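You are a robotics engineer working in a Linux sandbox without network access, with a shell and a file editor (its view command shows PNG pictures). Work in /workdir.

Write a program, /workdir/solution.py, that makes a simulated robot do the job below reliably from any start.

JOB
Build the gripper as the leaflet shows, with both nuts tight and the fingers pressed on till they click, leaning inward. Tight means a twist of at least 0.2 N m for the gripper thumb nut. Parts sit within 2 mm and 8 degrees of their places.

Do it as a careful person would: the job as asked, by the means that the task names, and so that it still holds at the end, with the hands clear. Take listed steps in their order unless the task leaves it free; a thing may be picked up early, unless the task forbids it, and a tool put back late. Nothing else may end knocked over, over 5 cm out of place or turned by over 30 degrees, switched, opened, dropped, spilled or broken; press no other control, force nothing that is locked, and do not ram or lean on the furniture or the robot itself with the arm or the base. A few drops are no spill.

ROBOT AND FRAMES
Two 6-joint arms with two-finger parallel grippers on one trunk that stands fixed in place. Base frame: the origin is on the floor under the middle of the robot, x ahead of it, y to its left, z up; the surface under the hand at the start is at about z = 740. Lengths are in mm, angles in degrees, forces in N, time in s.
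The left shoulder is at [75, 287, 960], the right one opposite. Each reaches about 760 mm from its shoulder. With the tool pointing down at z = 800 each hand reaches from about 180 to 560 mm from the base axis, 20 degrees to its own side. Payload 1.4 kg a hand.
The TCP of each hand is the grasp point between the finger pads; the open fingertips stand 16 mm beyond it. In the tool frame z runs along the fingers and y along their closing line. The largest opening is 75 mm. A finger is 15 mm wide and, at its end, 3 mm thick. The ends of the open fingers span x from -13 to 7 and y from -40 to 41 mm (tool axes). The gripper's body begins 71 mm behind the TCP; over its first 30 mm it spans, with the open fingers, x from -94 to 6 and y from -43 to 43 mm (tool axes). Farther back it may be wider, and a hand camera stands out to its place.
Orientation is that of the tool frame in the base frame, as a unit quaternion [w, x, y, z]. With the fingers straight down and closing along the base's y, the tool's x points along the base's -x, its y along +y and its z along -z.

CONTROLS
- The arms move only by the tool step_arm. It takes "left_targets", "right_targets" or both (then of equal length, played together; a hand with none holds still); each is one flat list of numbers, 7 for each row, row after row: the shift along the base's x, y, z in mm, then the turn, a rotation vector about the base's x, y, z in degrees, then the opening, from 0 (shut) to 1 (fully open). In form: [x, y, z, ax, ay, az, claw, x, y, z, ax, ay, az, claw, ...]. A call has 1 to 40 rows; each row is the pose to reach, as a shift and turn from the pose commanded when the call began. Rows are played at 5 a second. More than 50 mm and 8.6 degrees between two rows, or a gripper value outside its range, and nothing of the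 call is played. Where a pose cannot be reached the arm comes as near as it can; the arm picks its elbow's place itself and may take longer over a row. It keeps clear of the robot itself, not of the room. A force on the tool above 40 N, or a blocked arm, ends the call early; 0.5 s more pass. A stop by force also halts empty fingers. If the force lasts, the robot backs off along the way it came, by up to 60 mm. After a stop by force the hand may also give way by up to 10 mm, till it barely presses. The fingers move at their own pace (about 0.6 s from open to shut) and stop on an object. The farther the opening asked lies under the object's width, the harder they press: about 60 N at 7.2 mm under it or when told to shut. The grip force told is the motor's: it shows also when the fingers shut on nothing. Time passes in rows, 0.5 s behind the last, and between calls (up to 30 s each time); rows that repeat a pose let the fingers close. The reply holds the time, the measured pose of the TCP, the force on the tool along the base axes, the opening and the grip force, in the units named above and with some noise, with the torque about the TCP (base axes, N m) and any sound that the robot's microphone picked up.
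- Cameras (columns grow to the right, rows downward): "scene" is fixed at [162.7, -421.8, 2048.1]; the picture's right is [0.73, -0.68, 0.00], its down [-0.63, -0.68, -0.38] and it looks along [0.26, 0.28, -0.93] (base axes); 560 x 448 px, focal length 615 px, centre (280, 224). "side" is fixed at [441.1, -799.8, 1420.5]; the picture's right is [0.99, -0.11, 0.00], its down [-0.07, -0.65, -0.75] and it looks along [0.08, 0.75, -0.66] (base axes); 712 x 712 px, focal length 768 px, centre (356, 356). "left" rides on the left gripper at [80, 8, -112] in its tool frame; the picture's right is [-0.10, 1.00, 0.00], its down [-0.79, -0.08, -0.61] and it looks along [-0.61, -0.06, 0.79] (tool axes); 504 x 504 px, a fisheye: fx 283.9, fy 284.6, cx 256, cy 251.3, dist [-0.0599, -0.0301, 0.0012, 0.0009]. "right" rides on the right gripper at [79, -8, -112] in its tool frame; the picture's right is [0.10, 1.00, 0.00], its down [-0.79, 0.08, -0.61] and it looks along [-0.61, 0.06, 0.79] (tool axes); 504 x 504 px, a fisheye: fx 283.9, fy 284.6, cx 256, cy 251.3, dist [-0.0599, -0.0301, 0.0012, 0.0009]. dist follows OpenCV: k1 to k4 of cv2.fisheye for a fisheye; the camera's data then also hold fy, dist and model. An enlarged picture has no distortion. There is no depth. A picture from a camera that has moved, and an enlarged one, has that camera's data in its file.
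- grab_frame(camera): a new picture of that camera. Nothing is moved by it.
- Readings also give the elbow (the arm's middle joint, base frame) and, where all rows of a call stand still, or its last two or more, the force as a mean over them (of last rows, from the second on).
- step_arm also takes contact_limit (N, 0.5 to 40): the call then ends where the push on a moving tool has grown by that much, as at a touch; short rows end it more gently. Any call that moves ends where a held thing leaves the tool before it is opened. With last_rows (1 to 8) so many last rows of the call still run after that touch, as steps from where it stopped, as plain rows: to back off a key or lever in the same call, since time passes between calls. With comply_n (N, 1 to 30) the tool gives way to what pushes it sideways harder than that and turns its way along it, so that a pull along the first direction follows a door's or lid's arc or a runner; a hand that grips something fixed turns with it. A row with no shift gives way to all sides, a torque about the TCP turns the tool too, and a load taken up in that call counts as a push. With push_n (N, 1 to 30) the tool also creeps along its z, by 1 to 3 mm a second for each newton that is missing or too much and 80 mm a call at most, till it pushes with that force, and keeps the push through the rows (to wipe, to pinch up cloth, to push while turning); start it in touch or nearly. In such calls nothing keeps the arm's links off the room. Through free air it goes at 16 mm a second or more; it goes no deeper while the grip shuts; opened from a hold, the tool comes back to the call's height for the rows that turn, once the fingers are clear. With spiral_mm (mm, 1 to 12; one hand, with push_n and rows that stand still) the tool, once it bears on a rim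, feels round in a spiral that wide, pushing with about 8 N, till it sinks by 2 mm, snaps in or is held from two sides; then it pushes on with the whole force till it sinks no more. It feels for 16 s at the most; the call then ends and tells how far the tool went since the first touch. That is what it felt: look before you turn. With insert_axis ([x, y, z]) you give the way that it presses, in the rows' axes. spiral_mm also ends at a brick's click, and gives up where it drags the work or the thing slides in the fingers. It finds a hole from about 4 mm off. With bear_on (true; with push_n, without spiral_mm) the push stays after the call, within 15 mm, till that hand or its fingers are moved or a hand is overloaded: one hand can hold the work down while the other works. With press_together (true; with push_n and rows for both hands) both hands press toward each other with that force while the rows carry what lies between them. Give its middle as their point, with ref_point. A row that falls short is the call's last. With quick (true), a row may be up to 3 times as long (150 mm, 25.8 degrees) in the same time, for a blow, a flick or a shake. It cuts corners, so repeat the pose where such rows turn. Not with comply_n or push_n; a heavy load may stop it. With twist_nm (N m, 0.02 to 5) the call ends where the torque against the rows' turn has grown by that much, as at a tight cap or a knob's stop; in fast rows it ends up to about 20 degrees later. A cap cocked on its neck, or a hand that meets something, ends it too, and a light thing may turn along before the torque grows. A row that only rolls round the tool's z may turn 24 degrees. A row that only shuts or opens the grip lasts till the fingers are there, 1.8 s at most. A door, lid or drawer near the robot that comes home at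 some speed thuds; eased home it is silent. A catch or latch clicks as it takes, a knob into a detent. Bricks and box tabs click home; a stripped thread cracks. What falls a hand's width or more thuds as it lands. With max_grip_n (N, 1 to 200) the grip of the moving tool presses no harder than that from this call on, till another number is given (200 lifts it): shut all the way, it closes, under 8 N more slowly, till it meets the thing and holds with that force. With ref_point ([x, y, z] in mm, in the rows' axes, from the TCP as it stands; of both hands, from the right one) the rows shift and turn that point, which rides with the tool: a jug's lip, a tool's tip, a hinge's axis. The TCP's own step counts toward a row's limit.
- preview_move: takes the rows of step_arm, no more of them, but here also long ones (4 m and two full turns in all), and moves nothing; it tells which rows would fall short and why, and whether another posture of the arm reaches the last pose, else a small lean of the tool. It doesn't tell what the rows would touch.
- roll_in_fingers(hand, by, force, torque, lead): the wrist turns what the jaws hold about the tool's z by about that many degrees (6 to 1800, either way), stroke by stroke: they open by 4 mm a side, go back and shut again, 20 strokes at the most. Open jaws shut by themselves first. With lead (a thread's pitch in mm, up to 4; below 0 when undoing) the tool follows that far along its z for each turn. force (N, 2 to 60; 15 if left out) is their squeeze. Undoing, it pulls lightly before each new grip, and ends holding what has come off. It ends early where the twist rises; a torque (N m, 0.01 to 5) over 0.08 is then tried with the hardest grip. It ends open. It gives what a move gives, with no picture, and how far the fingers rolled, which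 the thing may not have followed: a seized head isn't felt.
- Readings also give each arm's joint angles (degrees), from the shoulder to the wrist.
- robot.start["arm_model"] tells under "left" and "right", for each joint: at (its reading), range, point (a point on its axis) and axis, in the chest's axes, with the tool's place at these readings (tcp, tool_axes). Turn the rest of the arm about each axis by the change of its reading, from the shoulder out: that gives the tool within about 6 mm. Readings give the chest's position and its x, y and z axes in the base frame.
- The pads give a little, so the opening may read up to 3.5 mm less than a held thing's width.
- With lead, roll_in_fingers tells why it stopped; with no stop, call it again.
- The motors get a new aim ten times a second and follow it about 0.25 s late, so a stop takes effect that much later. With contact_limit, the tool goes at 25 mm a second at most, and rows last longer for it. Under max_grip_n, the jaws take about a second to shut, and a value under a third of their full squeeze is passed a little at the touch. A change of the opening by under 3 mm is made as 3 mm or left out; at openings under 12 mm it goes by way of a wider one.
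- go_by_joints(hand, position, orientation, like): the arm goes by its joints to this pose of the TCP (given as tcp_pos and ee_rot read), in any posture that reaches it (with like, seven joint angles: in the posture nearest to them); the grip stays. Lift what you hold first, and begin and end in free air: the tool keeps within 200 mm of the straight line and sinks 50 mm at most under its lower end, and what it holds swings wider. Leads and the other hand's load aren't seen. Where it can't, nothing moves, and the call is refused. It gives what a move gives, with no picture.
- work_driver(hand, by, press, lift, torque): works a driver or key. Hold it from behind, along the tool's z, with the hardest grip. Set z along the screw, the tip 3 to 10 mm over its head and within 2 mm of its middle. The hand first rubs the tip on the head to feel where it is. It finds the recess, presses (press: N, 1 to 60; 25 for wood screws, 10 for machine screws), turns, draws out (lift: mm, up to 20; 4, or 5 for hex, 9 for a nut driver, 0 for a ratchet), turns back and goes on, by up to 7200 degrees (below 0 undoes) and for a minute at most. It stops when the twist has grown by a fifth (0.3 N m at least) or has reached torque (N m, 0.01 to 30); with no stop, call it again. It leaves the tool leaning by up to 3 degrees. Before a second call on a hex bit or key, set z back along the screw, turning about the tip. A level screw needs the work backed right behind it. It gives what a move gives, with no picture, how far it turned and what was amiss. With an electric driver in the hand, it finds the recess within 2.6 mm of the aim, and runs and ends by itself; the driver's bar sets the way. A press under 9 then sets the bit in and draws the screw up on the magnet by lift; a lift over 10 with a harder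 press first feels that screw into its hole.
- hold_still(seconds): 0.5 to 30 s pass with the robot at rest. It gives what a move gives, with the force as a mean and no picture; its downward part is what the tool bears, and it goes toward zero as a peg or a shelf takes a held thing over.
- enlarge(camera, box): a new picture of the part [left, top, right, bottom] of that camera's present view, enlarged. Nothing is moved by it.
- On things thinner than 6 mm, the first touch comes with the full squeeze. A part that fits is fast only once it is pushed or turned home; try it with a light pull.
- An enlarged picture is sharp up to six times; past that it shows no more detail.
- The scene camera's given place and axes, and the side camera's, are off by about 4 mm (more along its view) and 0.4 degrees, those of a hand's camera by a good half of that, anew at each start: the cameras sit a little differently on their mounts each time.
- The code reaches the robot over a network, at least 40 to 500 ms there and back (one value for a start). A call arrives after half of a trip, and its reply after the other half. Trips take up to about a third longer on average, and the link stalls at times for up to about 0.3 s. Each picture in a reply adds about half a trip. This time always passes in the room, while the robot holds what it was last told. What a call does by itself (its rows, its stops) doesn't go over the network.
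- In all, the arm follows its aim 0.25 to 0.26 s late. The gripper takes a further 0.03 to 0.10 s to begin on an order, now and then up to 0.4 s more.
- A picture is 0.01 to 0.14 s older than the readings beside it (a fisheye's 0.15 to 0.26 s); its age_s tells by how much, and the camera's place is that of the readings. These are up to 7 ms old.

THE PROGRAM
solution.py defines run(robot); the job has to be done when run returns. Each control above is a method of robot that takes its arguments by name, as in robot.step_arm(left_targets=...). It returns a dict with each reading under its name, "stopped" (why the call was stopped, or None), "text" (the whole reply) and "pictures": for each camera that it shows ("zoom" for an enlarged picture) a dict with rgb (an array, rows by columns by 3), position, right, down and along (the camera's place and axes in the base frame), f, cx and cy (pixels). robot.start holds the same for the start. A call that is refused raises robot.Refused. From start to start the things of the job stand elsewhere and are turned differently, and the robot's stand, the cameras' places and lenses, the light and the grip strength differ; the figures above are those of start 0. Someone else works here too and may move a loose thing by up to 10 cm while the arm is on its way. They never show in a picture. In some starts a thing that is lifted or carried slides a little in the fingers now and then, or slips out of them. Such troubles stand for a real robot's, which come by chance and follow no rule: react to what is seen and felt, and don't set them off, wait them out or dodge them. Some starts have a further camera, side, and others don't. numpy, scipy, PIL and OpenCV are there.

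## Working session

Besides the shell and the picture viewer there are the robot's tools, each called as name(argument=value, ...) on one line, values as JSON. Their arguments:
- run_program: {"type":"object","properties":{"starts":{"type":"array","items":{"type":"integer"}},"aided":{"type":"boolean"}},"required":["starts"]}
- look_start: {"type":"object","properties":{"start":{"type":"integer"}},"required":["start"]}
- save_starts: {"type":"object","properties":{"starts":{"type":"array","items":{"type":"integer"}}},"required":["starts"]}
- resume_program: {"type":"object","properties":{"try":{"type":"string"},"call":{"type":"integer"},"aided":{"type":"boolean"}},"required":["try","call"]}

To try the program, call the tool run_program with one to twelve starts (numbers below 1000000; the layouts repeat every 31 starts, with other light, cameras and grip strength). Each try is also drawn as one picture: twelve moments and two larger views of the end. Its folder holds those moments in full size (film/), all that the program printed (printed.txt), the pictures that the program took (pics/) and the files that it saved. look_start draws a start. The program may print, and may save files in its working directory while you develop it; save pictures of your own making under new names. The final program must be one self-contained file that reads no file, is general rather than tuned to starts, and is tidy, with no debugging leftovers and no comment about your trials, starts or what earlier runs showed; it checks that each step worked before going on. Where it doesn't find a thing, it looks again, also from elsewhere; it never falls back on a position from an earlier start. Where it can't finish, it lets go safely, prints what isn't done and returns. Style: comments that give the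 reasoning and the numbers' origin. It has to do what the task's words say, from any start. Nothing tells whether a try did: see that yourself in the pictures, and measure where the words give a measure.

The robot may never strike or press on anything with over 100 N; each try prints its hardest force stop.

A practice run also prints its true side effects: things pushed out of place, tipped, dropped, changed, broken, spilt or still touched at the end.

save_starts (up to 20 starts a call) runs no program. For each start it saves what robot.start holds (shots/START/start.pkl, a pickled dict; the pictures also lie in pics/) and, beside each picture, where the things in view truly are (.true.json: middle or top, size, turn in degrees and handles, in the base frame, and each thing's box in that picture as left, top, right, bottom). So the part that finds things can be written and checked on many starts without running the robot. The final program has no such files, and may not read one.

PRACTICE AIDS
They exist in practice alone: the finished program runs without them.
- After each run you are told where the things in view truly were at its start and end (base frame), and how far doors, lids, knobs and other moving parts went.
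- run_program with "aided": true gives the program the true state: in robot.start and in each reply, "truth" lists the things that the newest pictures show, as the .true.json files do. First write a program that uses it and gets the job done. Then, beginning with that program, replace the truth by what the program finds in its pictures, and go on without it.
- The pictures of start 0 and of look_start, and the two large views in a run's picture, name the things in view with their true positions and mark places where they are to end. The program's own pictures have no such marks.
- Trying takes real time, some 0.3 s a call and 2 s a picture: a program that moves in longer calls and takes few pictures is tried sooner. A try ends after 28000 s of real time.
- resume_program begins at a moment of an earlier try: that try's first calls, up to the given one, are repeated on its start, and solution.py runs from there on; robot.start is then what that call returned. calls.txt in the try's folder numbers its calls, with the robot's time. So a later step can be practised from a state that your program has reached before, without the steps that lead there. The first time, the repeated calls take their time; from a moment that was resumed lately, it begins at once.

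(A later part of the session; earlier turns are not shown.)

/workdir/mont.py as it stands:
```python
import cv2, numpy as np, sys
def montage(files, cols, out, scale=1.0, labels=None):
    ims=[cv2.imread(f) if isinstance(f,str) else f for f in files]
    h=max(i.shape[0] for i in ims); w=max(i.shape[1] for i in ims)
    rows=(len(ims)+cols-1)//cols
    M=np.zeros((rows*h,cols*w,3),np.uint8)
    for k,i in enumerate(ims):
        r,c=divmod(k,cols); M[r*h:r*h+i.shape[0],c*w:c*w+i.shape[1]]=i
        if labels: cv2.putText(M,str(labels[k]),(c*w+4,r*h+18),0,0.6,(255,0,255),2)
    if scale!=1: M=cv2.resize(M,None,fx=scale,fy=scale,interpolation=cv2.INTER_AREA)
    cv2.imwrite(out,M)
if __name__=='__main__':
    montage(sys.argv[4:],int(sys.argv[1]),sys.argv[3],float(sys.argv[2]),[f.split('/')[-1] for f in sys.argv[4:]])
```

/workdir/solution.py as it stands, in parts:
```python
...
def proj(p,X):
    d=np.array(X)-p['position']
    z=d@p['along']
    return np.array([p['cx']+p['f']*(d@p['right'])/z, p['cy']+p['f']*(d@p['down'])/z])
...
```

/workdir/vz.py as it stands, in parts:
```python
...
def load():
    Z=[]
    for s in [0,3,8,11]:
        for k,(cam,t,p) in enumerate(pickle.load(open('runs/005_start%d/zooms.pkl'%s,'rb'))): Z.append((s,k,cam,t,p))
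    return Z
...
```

View /workdir/pics/m1.png

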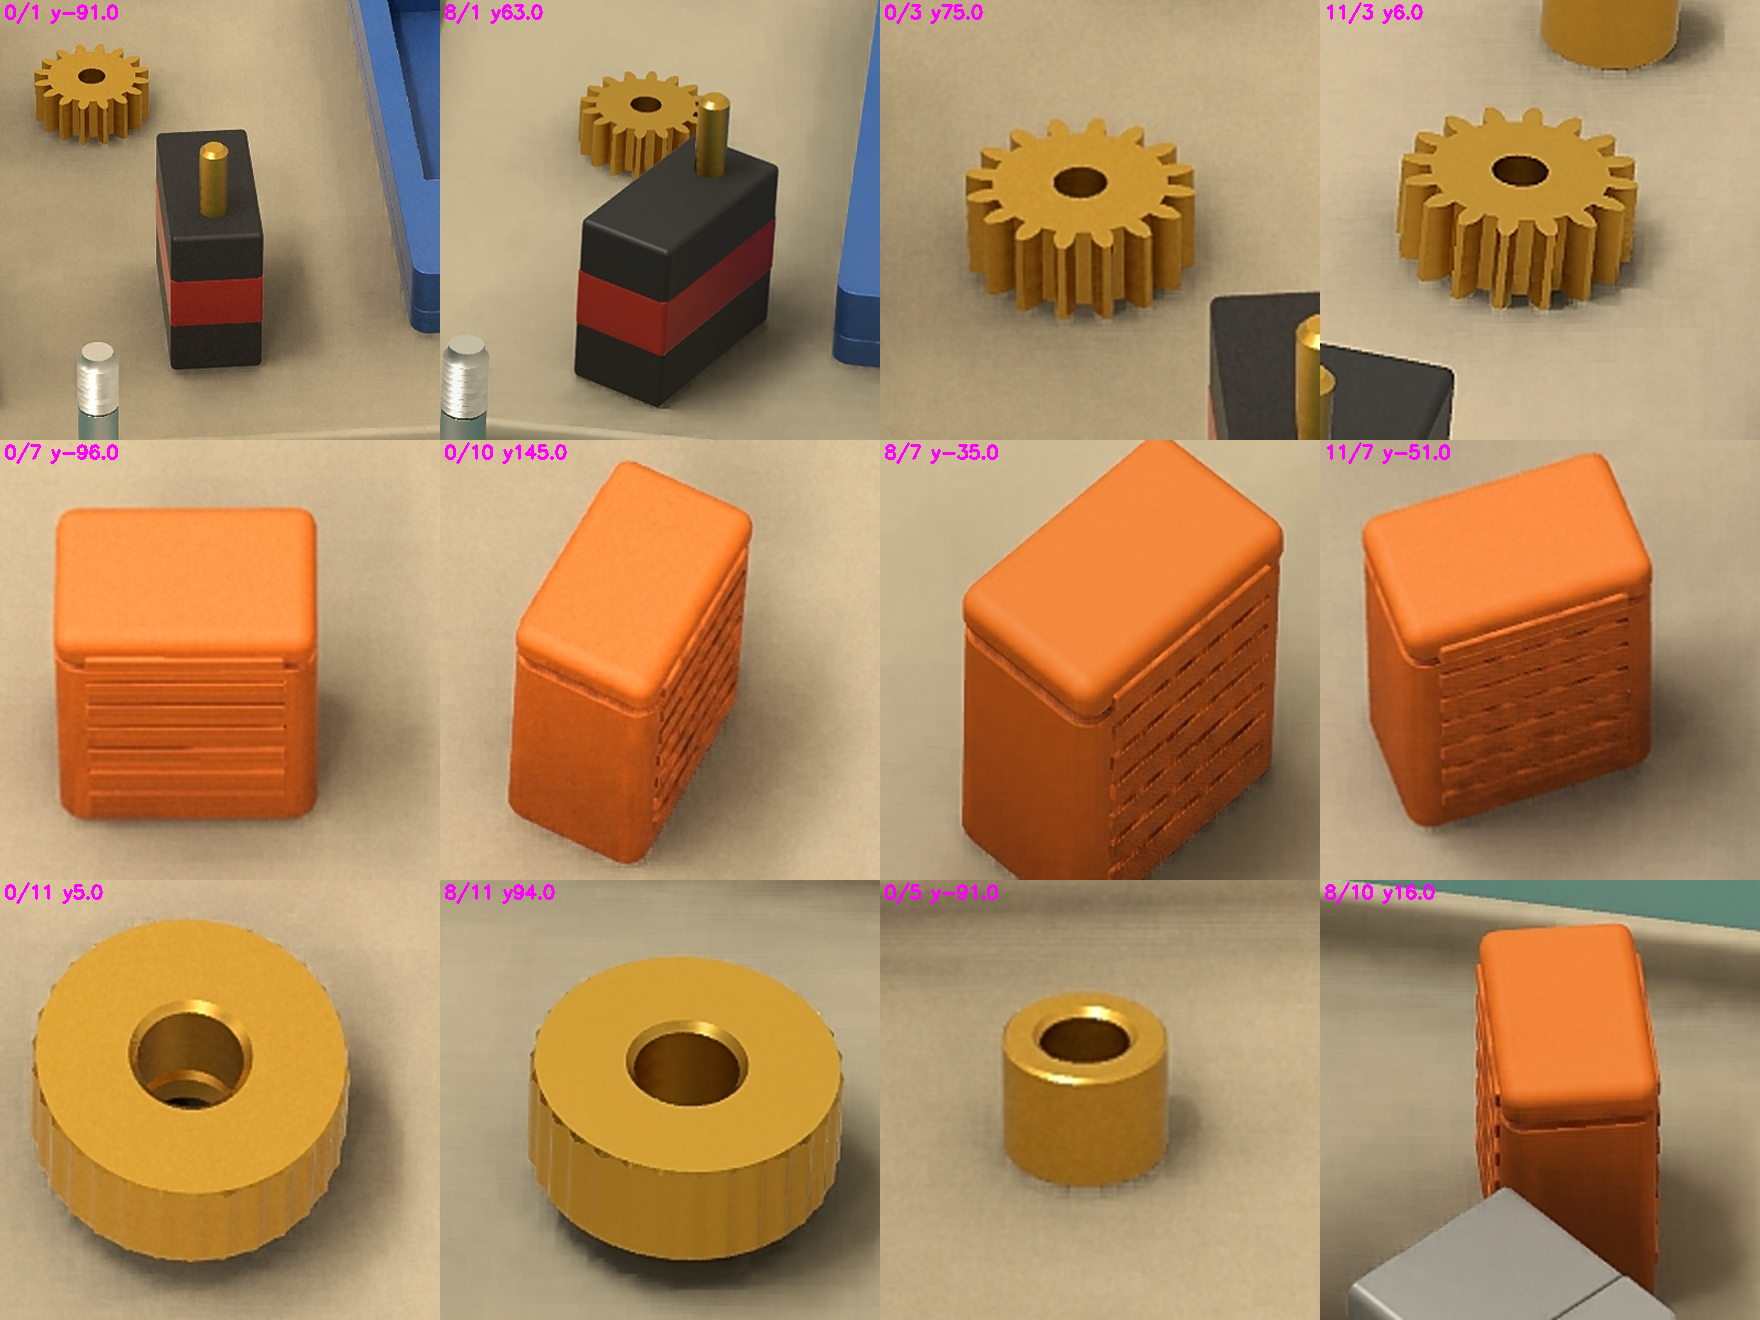

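View /workdir/pics/m.png

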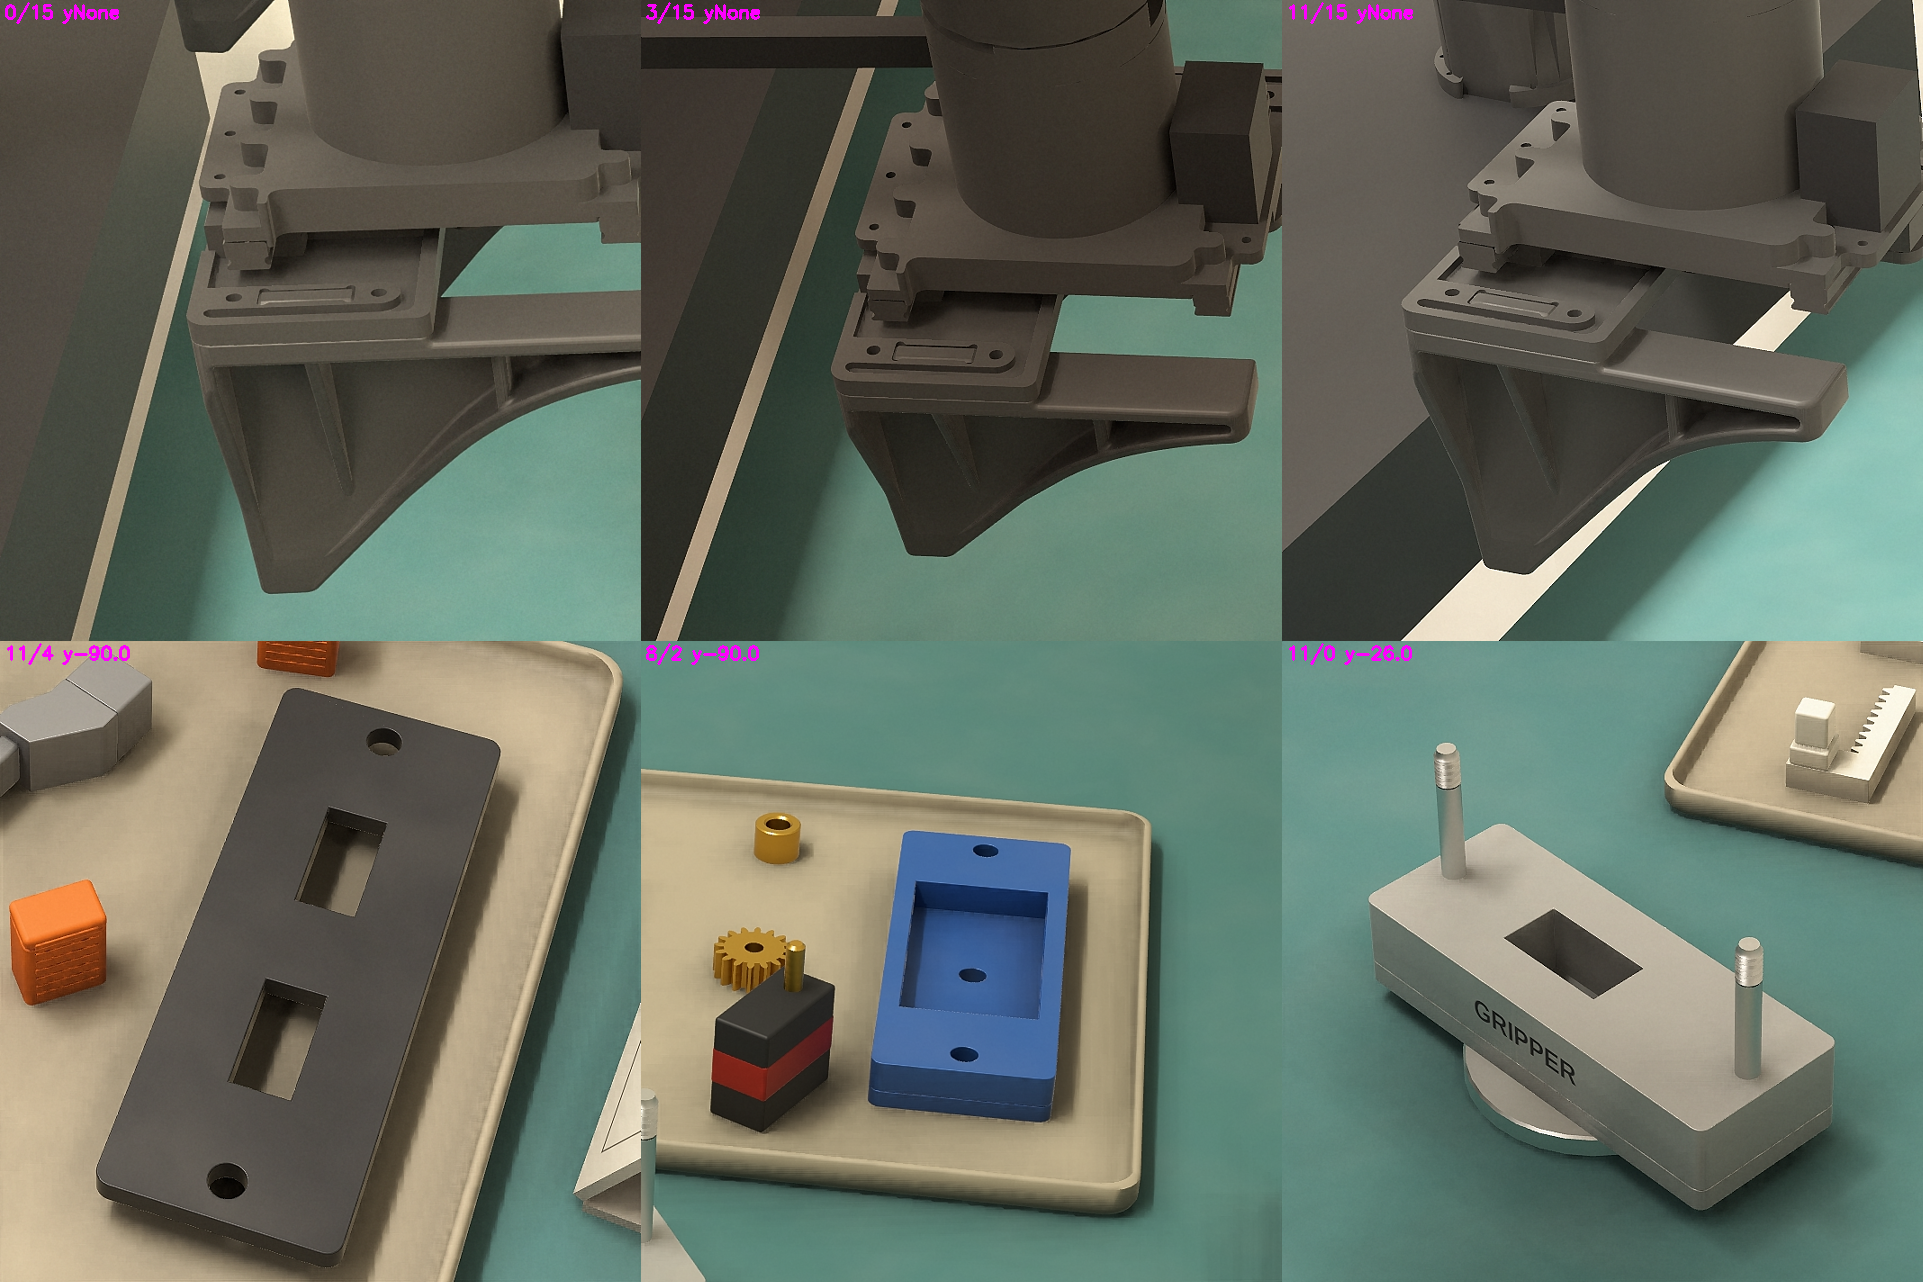

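```bash
mkdir -p /workdir/src; cd /workdir/src; cat > a_geom.py <<'EOF'
import cv2
import numpy as np
from scipy.spatial.transform import Rotation

# ---------------------------------------------------------------------------------------------
# Rigid poses: 4 x 4 matrices in mm. Angles are in degrees wherever they are written down.
# ---------------------------------------------------------------------------------------------
X, Y, Z = np.eye(3)


def rot(vector):
    """The turn about a vector by its length in degrees."""
    return cv2.Rodrigues(np.radians(np.asarray(vector, float)))[0]


def rotvec(matrix):
    return np.degrees(Rotation.from_matrix(matrix[:3, :3]).as_rotvec())


def pose(place=(0, 0, 0), turn=None):
    out = np.eye(4)
    out[:3, 3] = place
    if turn is not None:
        out[:3, :3] = turn
    return out


def level(x, y, z, yaw=0.0):
    return pose((x, y, z), rot(Z * yaw))


def inv(p):
    return pose(-p[:3, :3].T @ p[:3, 3], p[:3, :3].T)


def apply(p, points):
    return np.asarray(points, float) @ p[:3, :3].T + p[:3, 3]


def shifted(p, by):
    return pose(p[:3, 3] + by, p[:3, :3])


def turned(p, vector, about):
    """The pose after a turn about a point."""
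    turn = rot(vector)
    return pose(about + turn @ (p[:3, 3] - about), turn @ p[:3, :3])


def norm(v):
    return float(np.linalg.norm(v))


def unit(v):
    return v / np.maximum(np.linalg.norm(v, axis=-1, keepdims=True), 1e-12)


def wrap(angle, period=360.0):
    return (angle + period / 2) % period - period / 2


def yaw_of(p):
    return float(np.degrees(np.arctan2(p[1, 0], p[0, 0])))


def angle_between(a, b):
    return float(np.degrees(np.arccos(np.clip(unit(a) @ unit(b), -1, 1))))


def gap(a, b):
    """From pose a to pose b: the shift (mm) and the turn (degrees), in the outer frame's axes."""
    return np.r_[b[:3, 3] - a[:3, 3], rotvec(b[:3, :3] @ a[:3, :3].T)]


def moved(p, by):
    """The reverse of gap."""
    return pose(p[:3, 3] + by[:3], rot(by[3:]) @ p[:3, :3])


EOF
cat > b_shape.py <<'EOF'
from a_geom import *
# ---------------------------------------------------------------------------------------------
# Shapes: convex prisms, less convex holes. A shape knows its edges, to be fitted to pictures,
# and its volume, to tell what it hides and what it would touch.
# ---------------------------------------------------------------------------------------------
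class Prism:
    """A convex outline (counter-clockwise) drawn out from z0 to z1.

    corner and fillet are the radii of its upright and of its level edges; frame places it."""

    def __init__(self, outline, z0, z1, corner=0.0, fillet=0.0, frame=np.eye(4), is_round=False):
        self.outline, self.z0, self.z1 = np.array(outline, float), z0, z1
        self.corner, self.fillet, self.frame, self.is_round = corner, fillet, frame, is_round
        along = unit(np.roll(self.outline, -1, 0) - self.outline)
        self.sides = np.c_[along[:, 1], -along[:, 0], np.zeros(len(along))]
        normals = np.vstack([self.sides, Z, -Z])
        offsets = np.r_[np.sum(self.sides[:, :2] * self.outline, 1), z1, -z0]
        self.normals = normals @ frame[:3, :3].T
        self.offsets = offsets + self.normals @ frame[:3, 3]
        self.corners = apply(frame, [[*p, z] for z in (z0, z1) for p in self.outline])

    def depth(self, points):
        """How far points lie inside; negative outside."""
        return np.min(self.offsets - points @ self.normals.T, -1)

    def crossing(self, start, ways, grow):
        """Where the rays start + t * ways enter and leave the prism, grown by so many mm."""
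        rate = ways @ self.normals.T
        rate = np.where(np.abs(rate) < 1e-9, 1e-9, rate)
        t = (self.offsets + grow - self.normals @ start) / rate
        return np.where(rate < 0, t, -np.inf).max(1), np.where(rate > 0, t, np.inf).min(1)

    def edges(self, pitch):
        """Rows of [point, tangent, normal, other normal, radius, side]. side is +-1 for the two
        outlines of a cylinder, whose point lies on the axis, and 0 for a true edge."""
        rows = []

        def line(a, b, n1, n2, radius, side=0):
            count = max(1, int(round(norm(b - a) / pitch + 0.01)))
            for s in (np.arange(count) + 0.5) / count:
                rows.append(np.r_[a + s * (b - a), unit(b - a), n1, n2, radius, side])

        ring = np.c_[self.outline, np.zeros(len(self.outline))]
        low, high = Z * (self.z0 + self.fillet), Z * (self.z1 - self.fillet)
        for i, (a, b, n) in enumerate(zip(ring, np.roll(ring, -1, 0), self.sides)):
            trim = unit(b - a) * self.corner
            line(a + trim + Z * self.z0, b - trim + Z * self.z0, n, -Z, self.fillet)
            line(a + trim + Z * self.z1, b - trim + Z * self.z1, n, Z, self.fillet)
            if not self.is_round:
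                line(a + low, a + high, self.sides[i - 1], n, self.corner)
        if self.is_round:
            middle = ring.mean(0)
            for side in (-1, 1):
                line(middle + low, middle + high, X, X, self.sides[0] @ (ring[0] - middle), side)
        rows = np.array(rows)
        rows[:, :3] = apply(self.frame, rows[:, :3])
        rows[:, 3:12] = (rows[:, 3:12].reshape(-1, 3) @ self.frame[:3, :3].T).reshape(-1, 9)
        return rows


def box(x0, x1, y0, y1, z0, z1, corner=0.0, fillet=0.0, frame=np.eye(4)):
    return Prism([[x0, y0], [x1, y0], [x1, y1], [x0, y1]], z0, z1, corner, fillet, frame)


def cylinder(x, y, diameter, z0, z1, fillet=0.0):
    count = int(np.clip(2 * diameter, 16, 40))
    angles = np.arange(count) * 2 * np.pi / count
    radius = diameter / 2 / np.cos(np.pi / count)
    outline = np.c_[x + radius * np.cos(angles), y + radius * np.sin(angles)]
    return Prism(outline, z0, z1, 0.0, fillet, is_round=True)


class Shape:
    """seams are prisms whose level edges show as lines on a flat face."""

    def __init__(self, solids, holes=(), seams=(), pitch=2.0):
        self.solids, self.holes = list(solids), list(holes)
        self.corners = np.vstack([s.corners for s in self.solids])
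        self.middle = (self.corners.min(0) + self.corners.max(0)) / 2
        self.radius = np.linalg.norm(self.corners - self.middle, axis=1).max()
        rows = np.vstack([p.edges(pitch) for p in self.solids + self.holes])
        of_hole = np.arange(len(rows)) >= sum(len(p.edges(pitch)) for p in self.solids)
        # Round a true edge, matter fills clearly more or clearly less than half of a small circle.
        angles = np.radians(np.arange(2.5, 360, 5))
        across = np.cross(rows[:, 3:6], rows[:, 6:9])
        probes = rows[:, None, :3] + 0.2 * (np.cos(angles)[:, None] * rows[:, None, 6:9]
                                            + np.sin(angles)[:, None] * across[:, None])
        filled = self.contains(probes).mean(1)
        is_outline = rows[:, 13] != 0
        keep = np.where(is_outline, ~of_hole, (np.abs(filled - 0.5) > 0.04) & (filled % 1 > 0))
        sharp = ~is_outline & (of_hole | (filled > 0.5))
        rows[sharp, 12] = 0
        rows = np.c_[rows, sharp][keep]
        for seam in seams:
            lines = seam.edges(pitch)
            lines = lines[np.abs(lines[:, 9:12] @ seam.frame[:3, 2]) > 0.9]
            rows = np.vstack([rows, np.c_[lines, np.ones(len(lines))]])
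        self.points, self.tangents, self.n1, self.n2 = np.split(rows[:, :12], 4, 1)
        self.radii, self.side, self.sharp = rows[:, 12], rows[:, 13], rows[:, 14] > 0

    def contains(self, points):
        inside = np.any([s.depth(points) > 0 for s in self.solids], 0)
        for hole in self.holes:
            inside &= hole.depth(points) < 0
        return inside

    def hides(self, eye, points, grow=-0.3):
        """Which of the points can't be seen from the eye; both are in the shape's frame."""
        ways = points - eye
        hidden = np.zeros(len(points), bool)
        to_middle = self.middle - eye
        near = np.linalg.norm(np.cross(unit(ways), to_middle), axis=1) < self.radius + grow + 1
        if not near.any():
            return hidden
        ways = ways[near]
        voids = [hole.crossing(eye, ways, 0.3) for hole in self.holes]
        for solid in self.solids:
            enter, leave = solid.crossing(eye, ways, grow)
            enter, leave = np.maximum(enter, 0), np.minimum(leave, 1)
            blocked = enter < leave
            for void_enter, void_leave in voids:
                blocked &= (enter < void_enter) | (leave > void_leave)
            hidden[near] |= blocked
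        return hidden

    def edge_points(self, eye):
        """Where each edge shows to an eye, whether it faces the eye and whether it is an outline."""
        view = unit(eye - self.points)
        facing1, facing2 = np.sum(view * self.n1, 1), np.sum(view * self.n2, 1)
        grazing = unit(np.cross(self.tangents, view))
        outward = unit(self.n1 + self.n2)
        is_round = self.side != 0
        sign = np.where(is_round, self.side, np.sign(np.sum(grazing * outward, 1)))
        is_outline = is_round | ((facing1 > 0) != (facing2 > 0))
        # A rounded edge is a cylinder: its outline lies where the view grazes it.
        to_axis = outward / np.sum(outward * self.n1, 1, keepdims=True) * ~is_round[:, None]
        way = np.where(is_outline[:, None], grazing * sign[:, None], outward)
        points = self.points + self.radii[:, None] * (way - to_axis)
        faces = is_round | self.sharp | (np.maximum(facing1, facing2) > 0.02)
        return points, faces, is_outline & ~self.sharp


EOF
cat > c_view.py <<'EOF'
from b_shape import *
# ---------------------------------------------------------------------------------------------
# Pictures, and the fit of shapes to the edges in them
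# ---------------------------------------------------------------------------------------------
class Picture:
    """A picture with its lens. Points are given to it in the camera's frame (right, down, along)."""

    def __init__(self, data):
        self.rgb = np.asarray(data["rgb"])
        self.size = np.array(self.rgb.shape[1::-1])
        axes = np.c_[data["right"], data["down"], data["along"]]
        self.told = pose(data["position"], Rotation.from_matrix(axes).as_matrix())
        self.focal = np.array([data["f"], data.get("fy", data["f"])], float)
        # The given centre counts from the picture's corner, pixel numbers from a pixel's middle.
        self.centre = np.array([data["cx"], data["cy"]], float) - 0.5
        self.dist = data.get("dist")
        self.is_fisheye = data.get("model") == "fisheye"
        self._tones, self._maps = None, {}

    def project(self, points):
        flat = points[..., :2] / np.maximum(points[..., 2:], 1e-3)
        if self.is_fisheye:
            radius = np.maximum(np.linalg.norm(flat, axis=-1, keepdims=True), 1e-9)
            angle = np.arctan(radius)
            flat = flat / radius * angle * np.polyval([*self.dist[::-1], 1], angle ** 2)
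        return flat * self.focal + self.centre

    def shows(self, pixels, margin=3):
        return np.all((pixels >= margin) & (pixels <= self.size - 1 - margin), -1)

    def rays(self, pixels):
        """For a picture without distortion."""
        flat = (np.asarray(pixels, float) - self.centre) / self.focal
        return np.concatenate([flat, np.ones_like(flat[..., :1])], -1)

    @property
    def tones(self):
        """Brightness and two colour differences, in logarithms, so that edges count alike in
        light and in shade. The offset of 25 keeps the grain of dark parts down."""
        if self._tones is None:
            r, g, b = cv2.split(np.log(self.rgb.astype(np.float32) + 25))
            tones = cv2.merge([(r + g + b) / 3, 0.8 * (r - g), 0.8 * (b - g)])
            self._tones = cv2.GaussianBlur(tones, (0, 0), 0.7)
        return self._tones

    def edge_maps(self, shrink):
        """For eight directions, how sure an edge across it is (0 to 1), in the shrunk picture."""
        if shrink not in self._maps:
            small = cv2.resize(self.tones, None, fx=1 / shrink, fy=1 / shrink,
                               interpolation=cv2.INTER_AREA)
            gx, gy = (cv2.Sobel(small, cv2.CV_32F, *d, scale=1 / 8) for d in ((1, 0), (0, 1)))
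            xx, xy, yy = ((a * b).sum(2) for a, b in ((gx, gx), (gx, gy), (gy, gy)))
            maps = []
            for angle in np.arange(8) * np.pi / 8:
                c, s = np.float32(np.cos(angle)), np.float32(np.sin(angle))
                across = np.sqrt(np.maximum(c * c * xx + 2 * c * s * xy + s * s * yy, 0))
                along = np.sqrt(np.maximum(s * s * xx - 2 * c * s * xy + c * c * yy, 0))
                step = np.maximum(across - 1.5 * along, 0)
                sure = step ** 2 / (step ** 2 + 0.02 ** 2)
                # Less what is usual round there: a patch full of edges matches nothing in special.
                maps.append(cv2.GaussianBlur(sure, (0, 0), 0.7) - 0.7 * cv2.blur(sure, (11, 11)))
            self._maps[shrink] = np.array(maps)
        return self._maps[shrink]

    def find_edges(self, pixels, normals, reach):
        """The peaks of the colour's slope along each normal, within reach pixels:
        their offsets and strengths (0 to 1), both of shape (points, candidates)."""
        steps = np.arange(-reach - 2, reach + 3, dtype=np.float32)
        tangents = normals[:, ::-1] * [1, -1]
        profile = 0
        for aside in (-1.5, 0, 1.5):
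            at = (pixels + aside * tangents)[:, None] + steps[:, None] * normals[:, None]
            profile = profile + cv2.remap(self.tones, at.astype(np.float32), None, cv2.INTER_LINEAR,
                                          borderMode=cv2.BORDER_REPLICATE) / 3
        slope = np.linalg.norm(profile[:, 2:] - profile[:, :-2], axis=2) / 2
        before, here, after = slope[:, :-2], slope[:, 1:-1], slope[:, 2:]
        is_peak = (here > before) & (here >= after)
        offsets = steps[2:-2] + 0.5 * (before - after) / np.minimum(before - 2 * here + after, -1e-6)
        strengths = here ** 2 / (here ** 2 + 0.015 ** 2) * (0.6 + 0.4 * here / (here + 0.08))
        return np.where(is_peak, offsets, 0), strengths * is_peak


class Edges:
    """The edges of some shapes that a picture should show.

    parts and screens are lists of (shape, pose) in one frame, which lies at where in the
    camera's frame. Screens only hide; they are grown by margin, as their places are less sure."""

    def __init__(self, picture, where, parts, screens=(), margin=1.0, most=500):
        eye = inv(where)[:3, 3]
        found = []
        for number, (shape, place) in enumerate(parts):
            points, faces, outline = shape.edge_points(apply(inv(place), eye))
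            found.append(np.c_[apply(place, points), shape.tangents @ place[:3, :3].T, outline,
                               np.full(len(points), number), np.arange(len(points))][faces])
        found = np.vstack(found)
        ahead = apply(where, found[:, :3])
        found = found[picture.shows(picture.project(ahead)) & (ahead[:, 2] > 20)]
        found = found[np.linspace(0, len(found) - 1, min(len(found), 2 * most)).astype(int)]
        self.in_frame = len(found)
        for group, grow in ((parts, -0.3), (screens, margin)):
            for shape, place in group:
                back = inv(place)
                found = found[~shape.hides(apply(back, eye), apply(back, found[:, :3]), grow)]
        # An edge seen nearly end on gives no direction.
        found = found[np.abs(np.sum(unit(found[:, :3] - eye) * found[:, 3:6], 1)) < 0.97]
        self.picture, self.points, self.tangents = picture, found[:, :3], found[:, 3:6]
        self.is_outline, self.part, self.index = found[:, 6] > 0, found[:, 7], found[:, 8]

    def __len__(self):
        return len(self.points)

    def project(self, where):
        """Their pixels and their normals in the picture."""
        pixels = self.picture.project(apply(where, self.points))
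        along = self.picture.project(apply(where, self.points + 0.1 * self.tangents)) - pixels
        return pixels, unit(along[:, ::-1] * [1, -1])

    def rates(self, where, normals, about):
        """Pixels along the normals for each mm and degree that the shapes move in their frame."""
        pixels = self.picture.project(apply(where, self.points))
        per_mm = np.stack([np.sum((self.picture.project(apply(where, self.points + 0.01 * axis))
                                   - pixels) * normals, 1) / 0.01 for axis in (X, Y, Z)], 1)
        return np.c_[per_mm, np.radians(np.cross(self.points - about, per_mm))]

    def match(self, where, spread):
        """For each edge, the offset in pixels to the picture's edge that is likely the same,
        when they are some spread pixels apart, and how much to trust it (0 to 1)."""
        pixels, normals = self.project(where)
        offsets, strengths = self.picture.find_edges(pixels, normals, int(np.ceil(2.5 * spread)))
        odds = strengths * np.exp(-0.5 * (offsets / spread) ** 2)
        total = odds.sum(1)
        offset = (odds * offsets).sum(1) / np.maximum(total, 1e-9)
        return offset, total / (total + 0.15), odds.max(1), normals

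    def shift_scores(self, where, shrink, reach):
        """How well the edges match at each shift of up to reach pixels of the shrunk picture."""
        pixels, normals = self.project(where)
        maps = np.pad(self.picture.edge_maps(shrink), ((0, 0), (reach, reach), (reach, reach)))
        cells = np.round((pixels + 0.5) / shrink - 0.5).astype(int)
        cells = np.clip(cells, 0, np.array(maps.shape[:0:-1]) - 2 * reach - 1)
        channels = np.round(np.arctan2(normals[:, 1], normals[:, 0]) / (np.pi / 8)).astype(int) % 8
        windows = np.lib.stride_tricks.sliding_window_view(maps, (2 * reach + 1,) * 2, (1, 2))
        return windows[channels, cells[:, 1], cells[:, 0]].mean(0)


EOF
cd /workdir; cat > dimfit.py <<'EOF'
import sys; sys.path.insert(0,'src')
from c_view import *
import pickle
from mont import montage
np.set_printoptions(precision=2,suppress=True,linewidth=150)
def draw(pic,E,where,sc=1.0,crop=True,im=None):
    if im is None: im=cv2.resize(pic.rgb[:,:,::-1],None,fx=sc,fy=sc,interpolation=cv2.INTER_CUBIC)
    px,n=E.project(where); off,w,best,_=E.match(where,1.2)
    px=(px+0.5)*sc-0.5
    for p,nn,b in zip(px,n,best):
        t=np.array([nn[1],-nn[0]])*1.5
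        cv2.line(im,tuple(((p-t)*16).astype(int)),tuple(((p+t)*16).astype(int)),(0,255,0) if b>0.25 else (255,0,255),1,cv2.LINE_AA,4)
    if crop and len(px):
        a=np.maximum(px.min(0)-15,0).astype(int); b=(px.max(0)+15).astype(int)
        im=im[a[1]:b[1],a[0]:b[0]]
    return im
def coarse(pic,where,shape,reach_mm=14):
    E=Edges(pic,where,[(shape,np.eye(4))])
    c=apply(where,shape.middle); s=pic.focal[0]/c[2]; shrink=max(1,int(round(s*0.7))); reach=int(reach_mm*s/shrink)
    S=E.shift_scores(where,shrink,reach); iy,ix=np.unravel_index(S.argmax(),S.shape)
    return shifted(where,np.array([ix-reach,iy-reach,0])*shrink/s)
def dimfit(make,p0,views,free,spreads=(6,4,3,2,2,1.5,1.2,1.2,1,1,1),sig=(10,10,3,.3,.3,1),dsig=3.0):
    """views: list of [pic, where]"""
    p=dict(p0); sh=make(p)
    for v in views: v[1]=coarse(v[0],v[1],sh)
    w0=[v[1].copy() for v in views]; acc=np.zeros((len(views),6))
    for it,sp in enumerate(spreads):
        sh=make(p); nv=len(views); n=6*nv+len(free)
        shs=[]
        for k in free:
            q=dict(p); q[k]+=1e-3; s2=make(q)
            if len(s2.points)!=len(sh.points):
                q[k]-=2e-3; s2=make(q); shs.append((s2,-1e-3))
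            else: shs.append((s2,1e-3))
        H=np.zeros((n,n)); g=np.zeros(n); qual=[]
        for i,(pic,where) in enumerate(views):
            E=Edges(pic,where,[(sh,np.eye(4))],most=2000)
            off,w,best,nor=E.match(where,sp); J=np.zeros((len(E),n)); J[:,6*i:6*i+6]=E.rates(where,nor,sh.middle)
            px,_=E.project(where); eye=inv(where)[:3,3]; idx=E.index.astype(int)
            for k,(s2,d) in enumerate(shs):
                if len(s2.points)!=len(sh.points): continue
                J[:,6*nv+k]=np.sum((pic.project(apply(where,s2.edge_points(eye)[0][idx]))-px)*nor,1)/d
            H+=J.T@(J*w[:,None])/sp**2; g+=J.T@(off*w)/sp**2; qual.append(best.mean())
            P=1/np.array(sig,float)**2; H[6*i:6*i+6,6*i:6*i+6]+=np.diag(P); g[6*i:6*i+6]-=P*acc[i]
        for k,nm in enumerate(free): H[6*nv+k,6*nv+k]+=1/dsig**2; g[6*nv+k]-=(p[nm]-p0[nm])/dsig**2
        d=np.linalg.solve(H,g)*1.3
        for i,v in enumerate(views):
            e=d[6*i:6*i+6]; acc[i]+=e; v[1]=v[1]@shifted(turned(np.eye(4),e[3:],sh.middle),e[:3])
        for k,nm in enumerate(free): p[nm]+=d[6*nv+k]
    sd=np.sqrt(np.diag(np.linalg.inv(H)))[6*nv:]
    print(' '.join('%s=%.2f(%.2f)'%(k,p[k],s) for k,s in zip(free,sd)),'q',np.array(qual))
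    return p,make(p)
def views_of(name,make_pose,cams=('side','scene'),skip=()):
    from vz import load
    V=[]
    for s,k,cam,t,pd in load():
        if t['name']==name and cam in cams and (s,k) not in skip:
            pic=Picture(pd); V.append([pic,inv(pic.told)@make_pose(t)])
    return V
def show(V,sh,out,sc,cols=4,size=None):
    ims=[draw(v[0],Edges(v[0],v[1],[(sh,np.eye(4))],most=2000),v[1],sc) for v in V]
    montage(ims,cols,out)
def upright(t): return level(t['centre'][0],t['centre'][1],t['foot_top_z'][0],t['yaw'])
EOF
cat > dims1.py <<'EOF'
from dimfit import *
def body(p):
    return Shape([box(-p['L'],p['L'],-p['W'],p['W'],p['zb'],p['zt'],p['cr'],0.3), cylinder(0,0,p['fd'],0,p['fh'],0.8), cylinder(0,0,50,p['fh']-1,p['zb']+1),
       cylinder(-p['sx'],0,p['sd'],p['zt'],p['sh'],1.2),cylinder(p['sx'],0,p['sd'],p['zt'],p['sh'],1.2)],
       [box(p['p0'],p['p1'],-p['pw'],p['pw'],p['pz'],60)],pitch=3)
V=views_of('gripper body',upright,skip=[(0,16),(3,16),(11,16)])
p0=dict(L=76,W=29,zb=14,zt=44,cr=4,fd=84,fh=6,sx=66,sd=8,sh=88,p0=-30.5,p1=10.5,pw=10.5,pz=19)
p,sh=dimfit(body,p0,V,[k for k in p0 if k not in('L','sh')],spreads=(8,6,6,4,4,3,2,2,1.5,1.2,1.2,1,1,1))
show(V,sh,'pics/m.png',1.0,3)
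EOF
python3 dims1.py
```

```text
W=28.99(0.02) zb=9.46(0.09) zt=41.33(0.08) cr=4.21(0.37) fd=83.32(0.10) fh=1.95(0.08) sx=65.95(0.03) sd=7.85(0.03) p0=-30.42(0.11) p1=10.35(0.12) pw=10.34(0.09) pz=17.62(0.18) q [0.69 0.75 0.73 0.48 0.76]
```

View /workdir/pics/m.png

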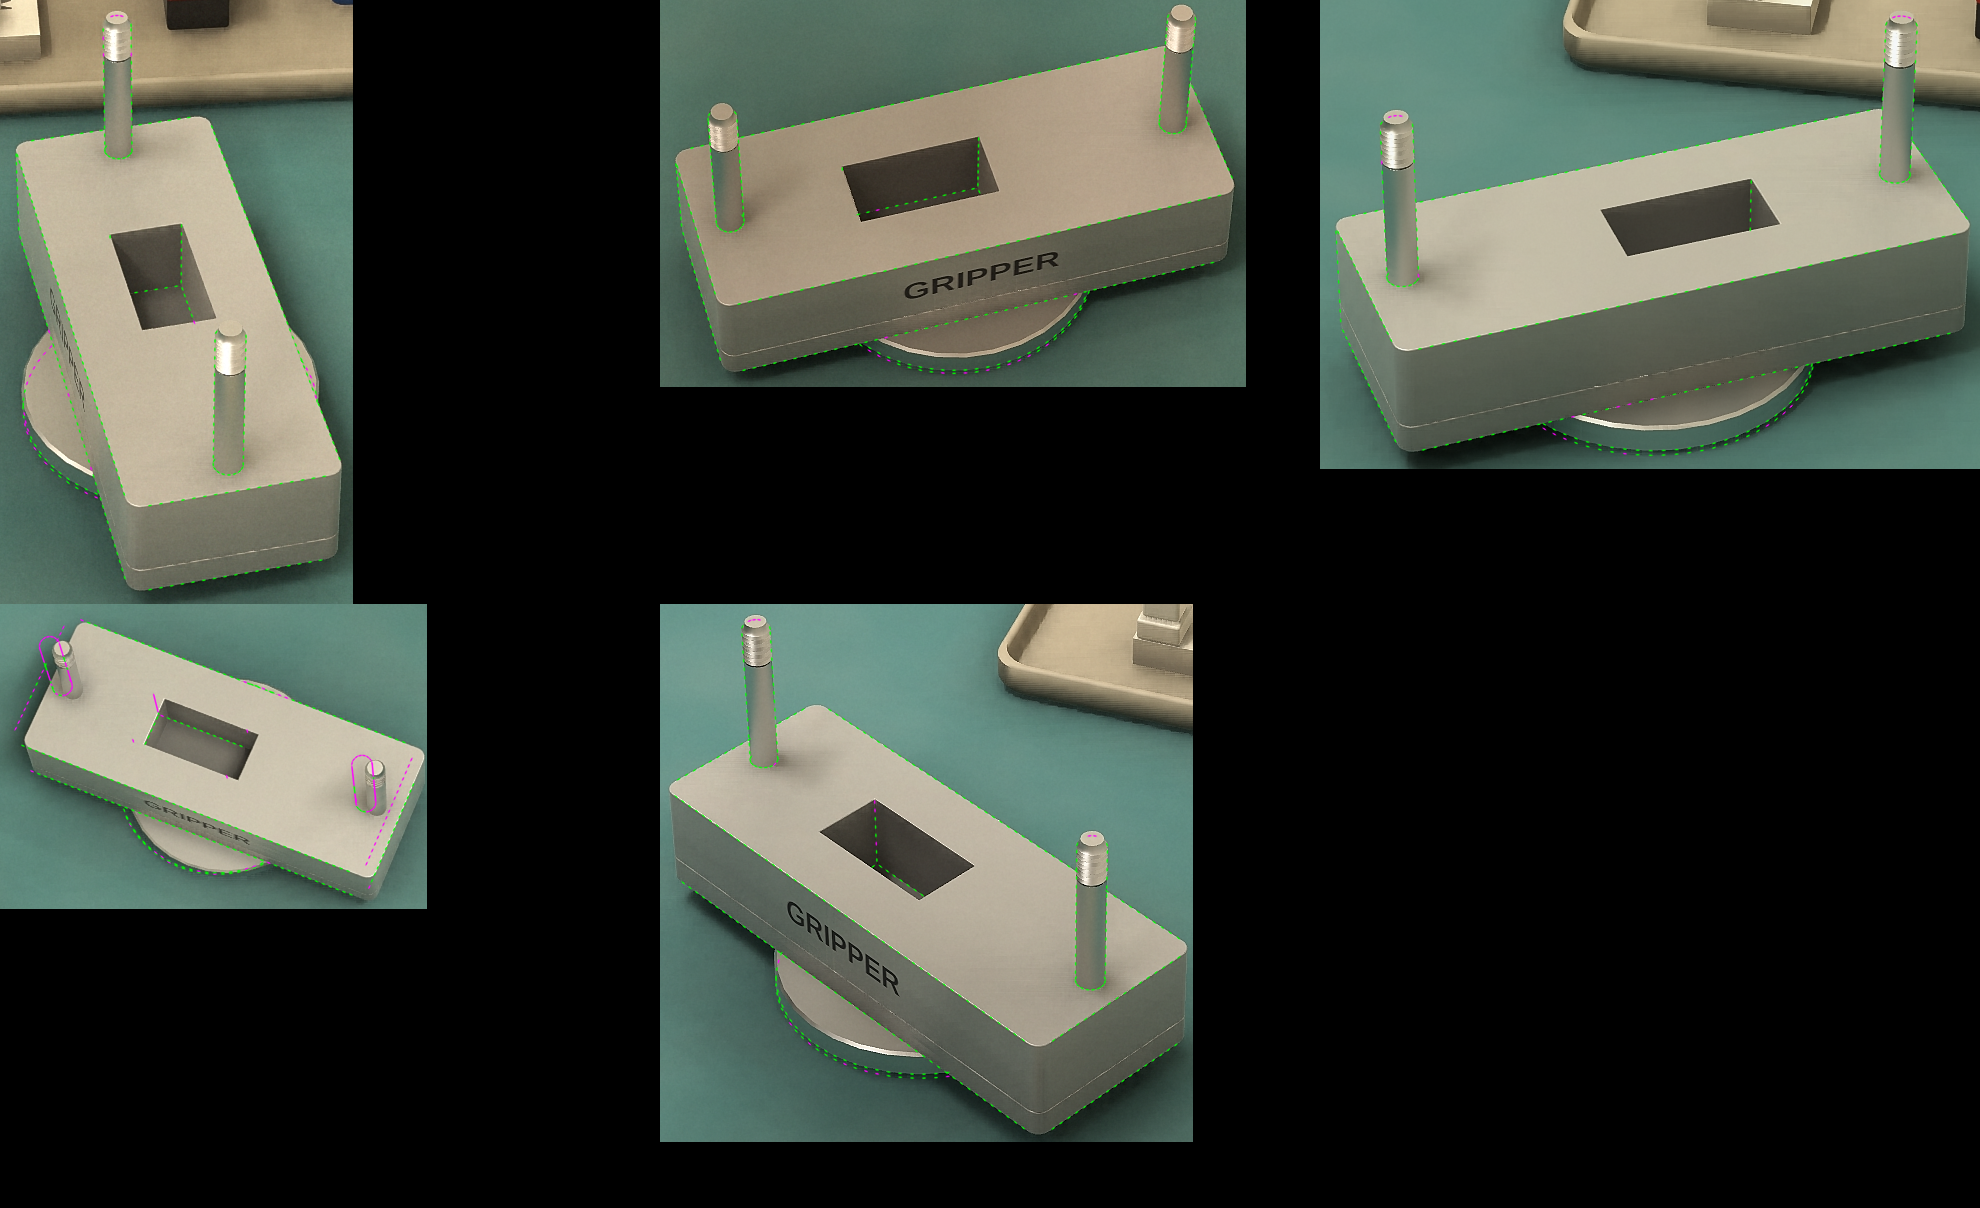

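```bash
cd /workdir; cat > dims1.py <<'EOF'
from dimfit import *
ims=[]
def add(V,sh,idx,sc):
    for i in idx: ims.append(draw(V[i][0],Edges(V[i][0],V[i][1],[(sh,np.eye(4))],most=2000),V[i][1],sc))
def body(p):
    return Shape([box(-p['L'],p['L'],-p['W'],p['W'],p['zb'],p['zt'],p['cr'],0.3), cylinder(0,0,p['fd'],p['z0'],p['fh'],0.8), 
       cylinder(-p['sx'],0,p['sd'],p['zt'],p['sh'],1.6),cylinder(p['sx'],0,p['sd'],p['zt'],p['sh'],1.6)],
       [box(p['p0'],p['p1'],-p['pw'],p['pw'],p['pz'],60)],pitch=3)
V=views_of('gripper body',upright,skip=[(0,16),(3,16),(11,16)])
p0=dict(L=76,W=29,zb=8,zt=40,cr=4,fd=84,fh=7.9,sx=66,sd=8,sh=88,p0=-30.4,p1=10.4,pw=10.4,pz=16,z0=0)
p,sh=dimfit(body,p0,V,[k for k in p0 if k not in('L','zt')],spreads=(4,4,3,2,2,1.5,1.2,1.2,1,1,1))
add(V,sh,[3,4],0.9)
def frame(p):
    return Shape([box(-76,76,-p['W'],p['W'],0,p['h'],4,0.3)],[box(-p['pl'],p['pl'],-p['pw'],p['pw'],p['pz'],30),cylinder(-p['sx'],0,p['d'],-1,30),cylinder(p['sx'],0,p['d'],-1,30),cylinder(0,0,p['dc'],-1,30)],pitch=3)
V=views_of('guide frame',upright)
p0=dict(W=29,h=17,pl=42,pw=21.5,pz=6,sx=66,d=9,dc=9)
p,sh=dimfit(frame,p0,V,list(p0),spreads=(6,6,4,4,3,2,2,1.5,1.2,1.2,1,1,1))
add(V,sh,[0,1,4],1.2)
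def cover(p):
    return Shape([box(-76,76,-p['W'],p['W'],0,p['h'],4,0.3)],[box(p['s0'],p['s1'],-p['pw'],p['pw'],-1,30),box(-p['s1'],-p['s0'],-p['pw'],p['pw'],-1,30),cylinder(-p['sx'],0,p['d'],-1,30),cylinder(p['sx'],0,p['d'],-1,30)],pitch=3)
V=views_of('slotted cover',upright)
p0=dict(W=29,h=6,s0=13,s1=41,pw=7.5,sx=66,d=9)
p,sh=dimfit(cover,p0,V,list(p0),spreads=(6,6,4,4,3,2,2,1.5,1.2,1.2,1,1,1))
add(V,sh,[1,6],0.9)
def servo(p):
    return Shape([box(-p['L'],p['L'],-p['W'],p['W'],0,p['h'],p['r'],p['r']),cylinder(p['sx'],0,p['d'],p['h'],p['sh'],1.5)],seams=[box(-20.1,20.1,-10.1,10.1,p['b0'],p['b1'],1)])
V=views_of('servo motor',upright)
p0=dict(L=20,W=10,h=36,r=1.0,sx=10,d=6,sh=52,b0=12,b1=24)
p,sh=dimfit(servo,p0,V,list(p0),sig=(10,10,2,.3,.3,1))
add(V,sh,[0,2],1.7)
montage(ims,5,'pics/m.png')
EOF
python3 dims1.py
```

```text
W=29.01(0.02) zb=8.13(0.06) cr=4.27(0.38) fd=83.83(0.09) fh=7.30(0.07) sx=65.96(0.03) sd=7.82(0.03) sh=88.38(0.17) p0=-30.30(0.12) p1=10.36(0.12) pw=10.34(0.10) pz=16.27(0.17) z0=0.50(0.08) q [0.74 0.79 0.79 0.44 0.81]
W=29.00(0.03) h=16.27(0.06) pl=41.18(0.08) pw=22.51(0.04) pz=5.76(0.10) sx=66.00(3.00) d=9.00(3.00) dc=9.00(3.00) q [0.79 0.83 0.77 0.82 0.83 0.62 0.84 0.83]
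W=29.01(0.02) h=5.65(0.06) s0=12.01(0.12) s1=41.43(0.12) pw=7.41(0.06) sx=66.00(3.00) d=9.00(3.00) q [0.78 0.8  0.72 0.71 0.78 0.6  0.8  0.8 ]
L=19.53(0.08) W=9.87(0.03) h=35.13(0.12) r=-0.20(0.15) sx=9.91(0.09) d=5.63(0.06) sh=51.84(0.15) b0=12.10(0.09) b1=24.07(0.10) q [0.78 0.77 0.68 0.73]
```

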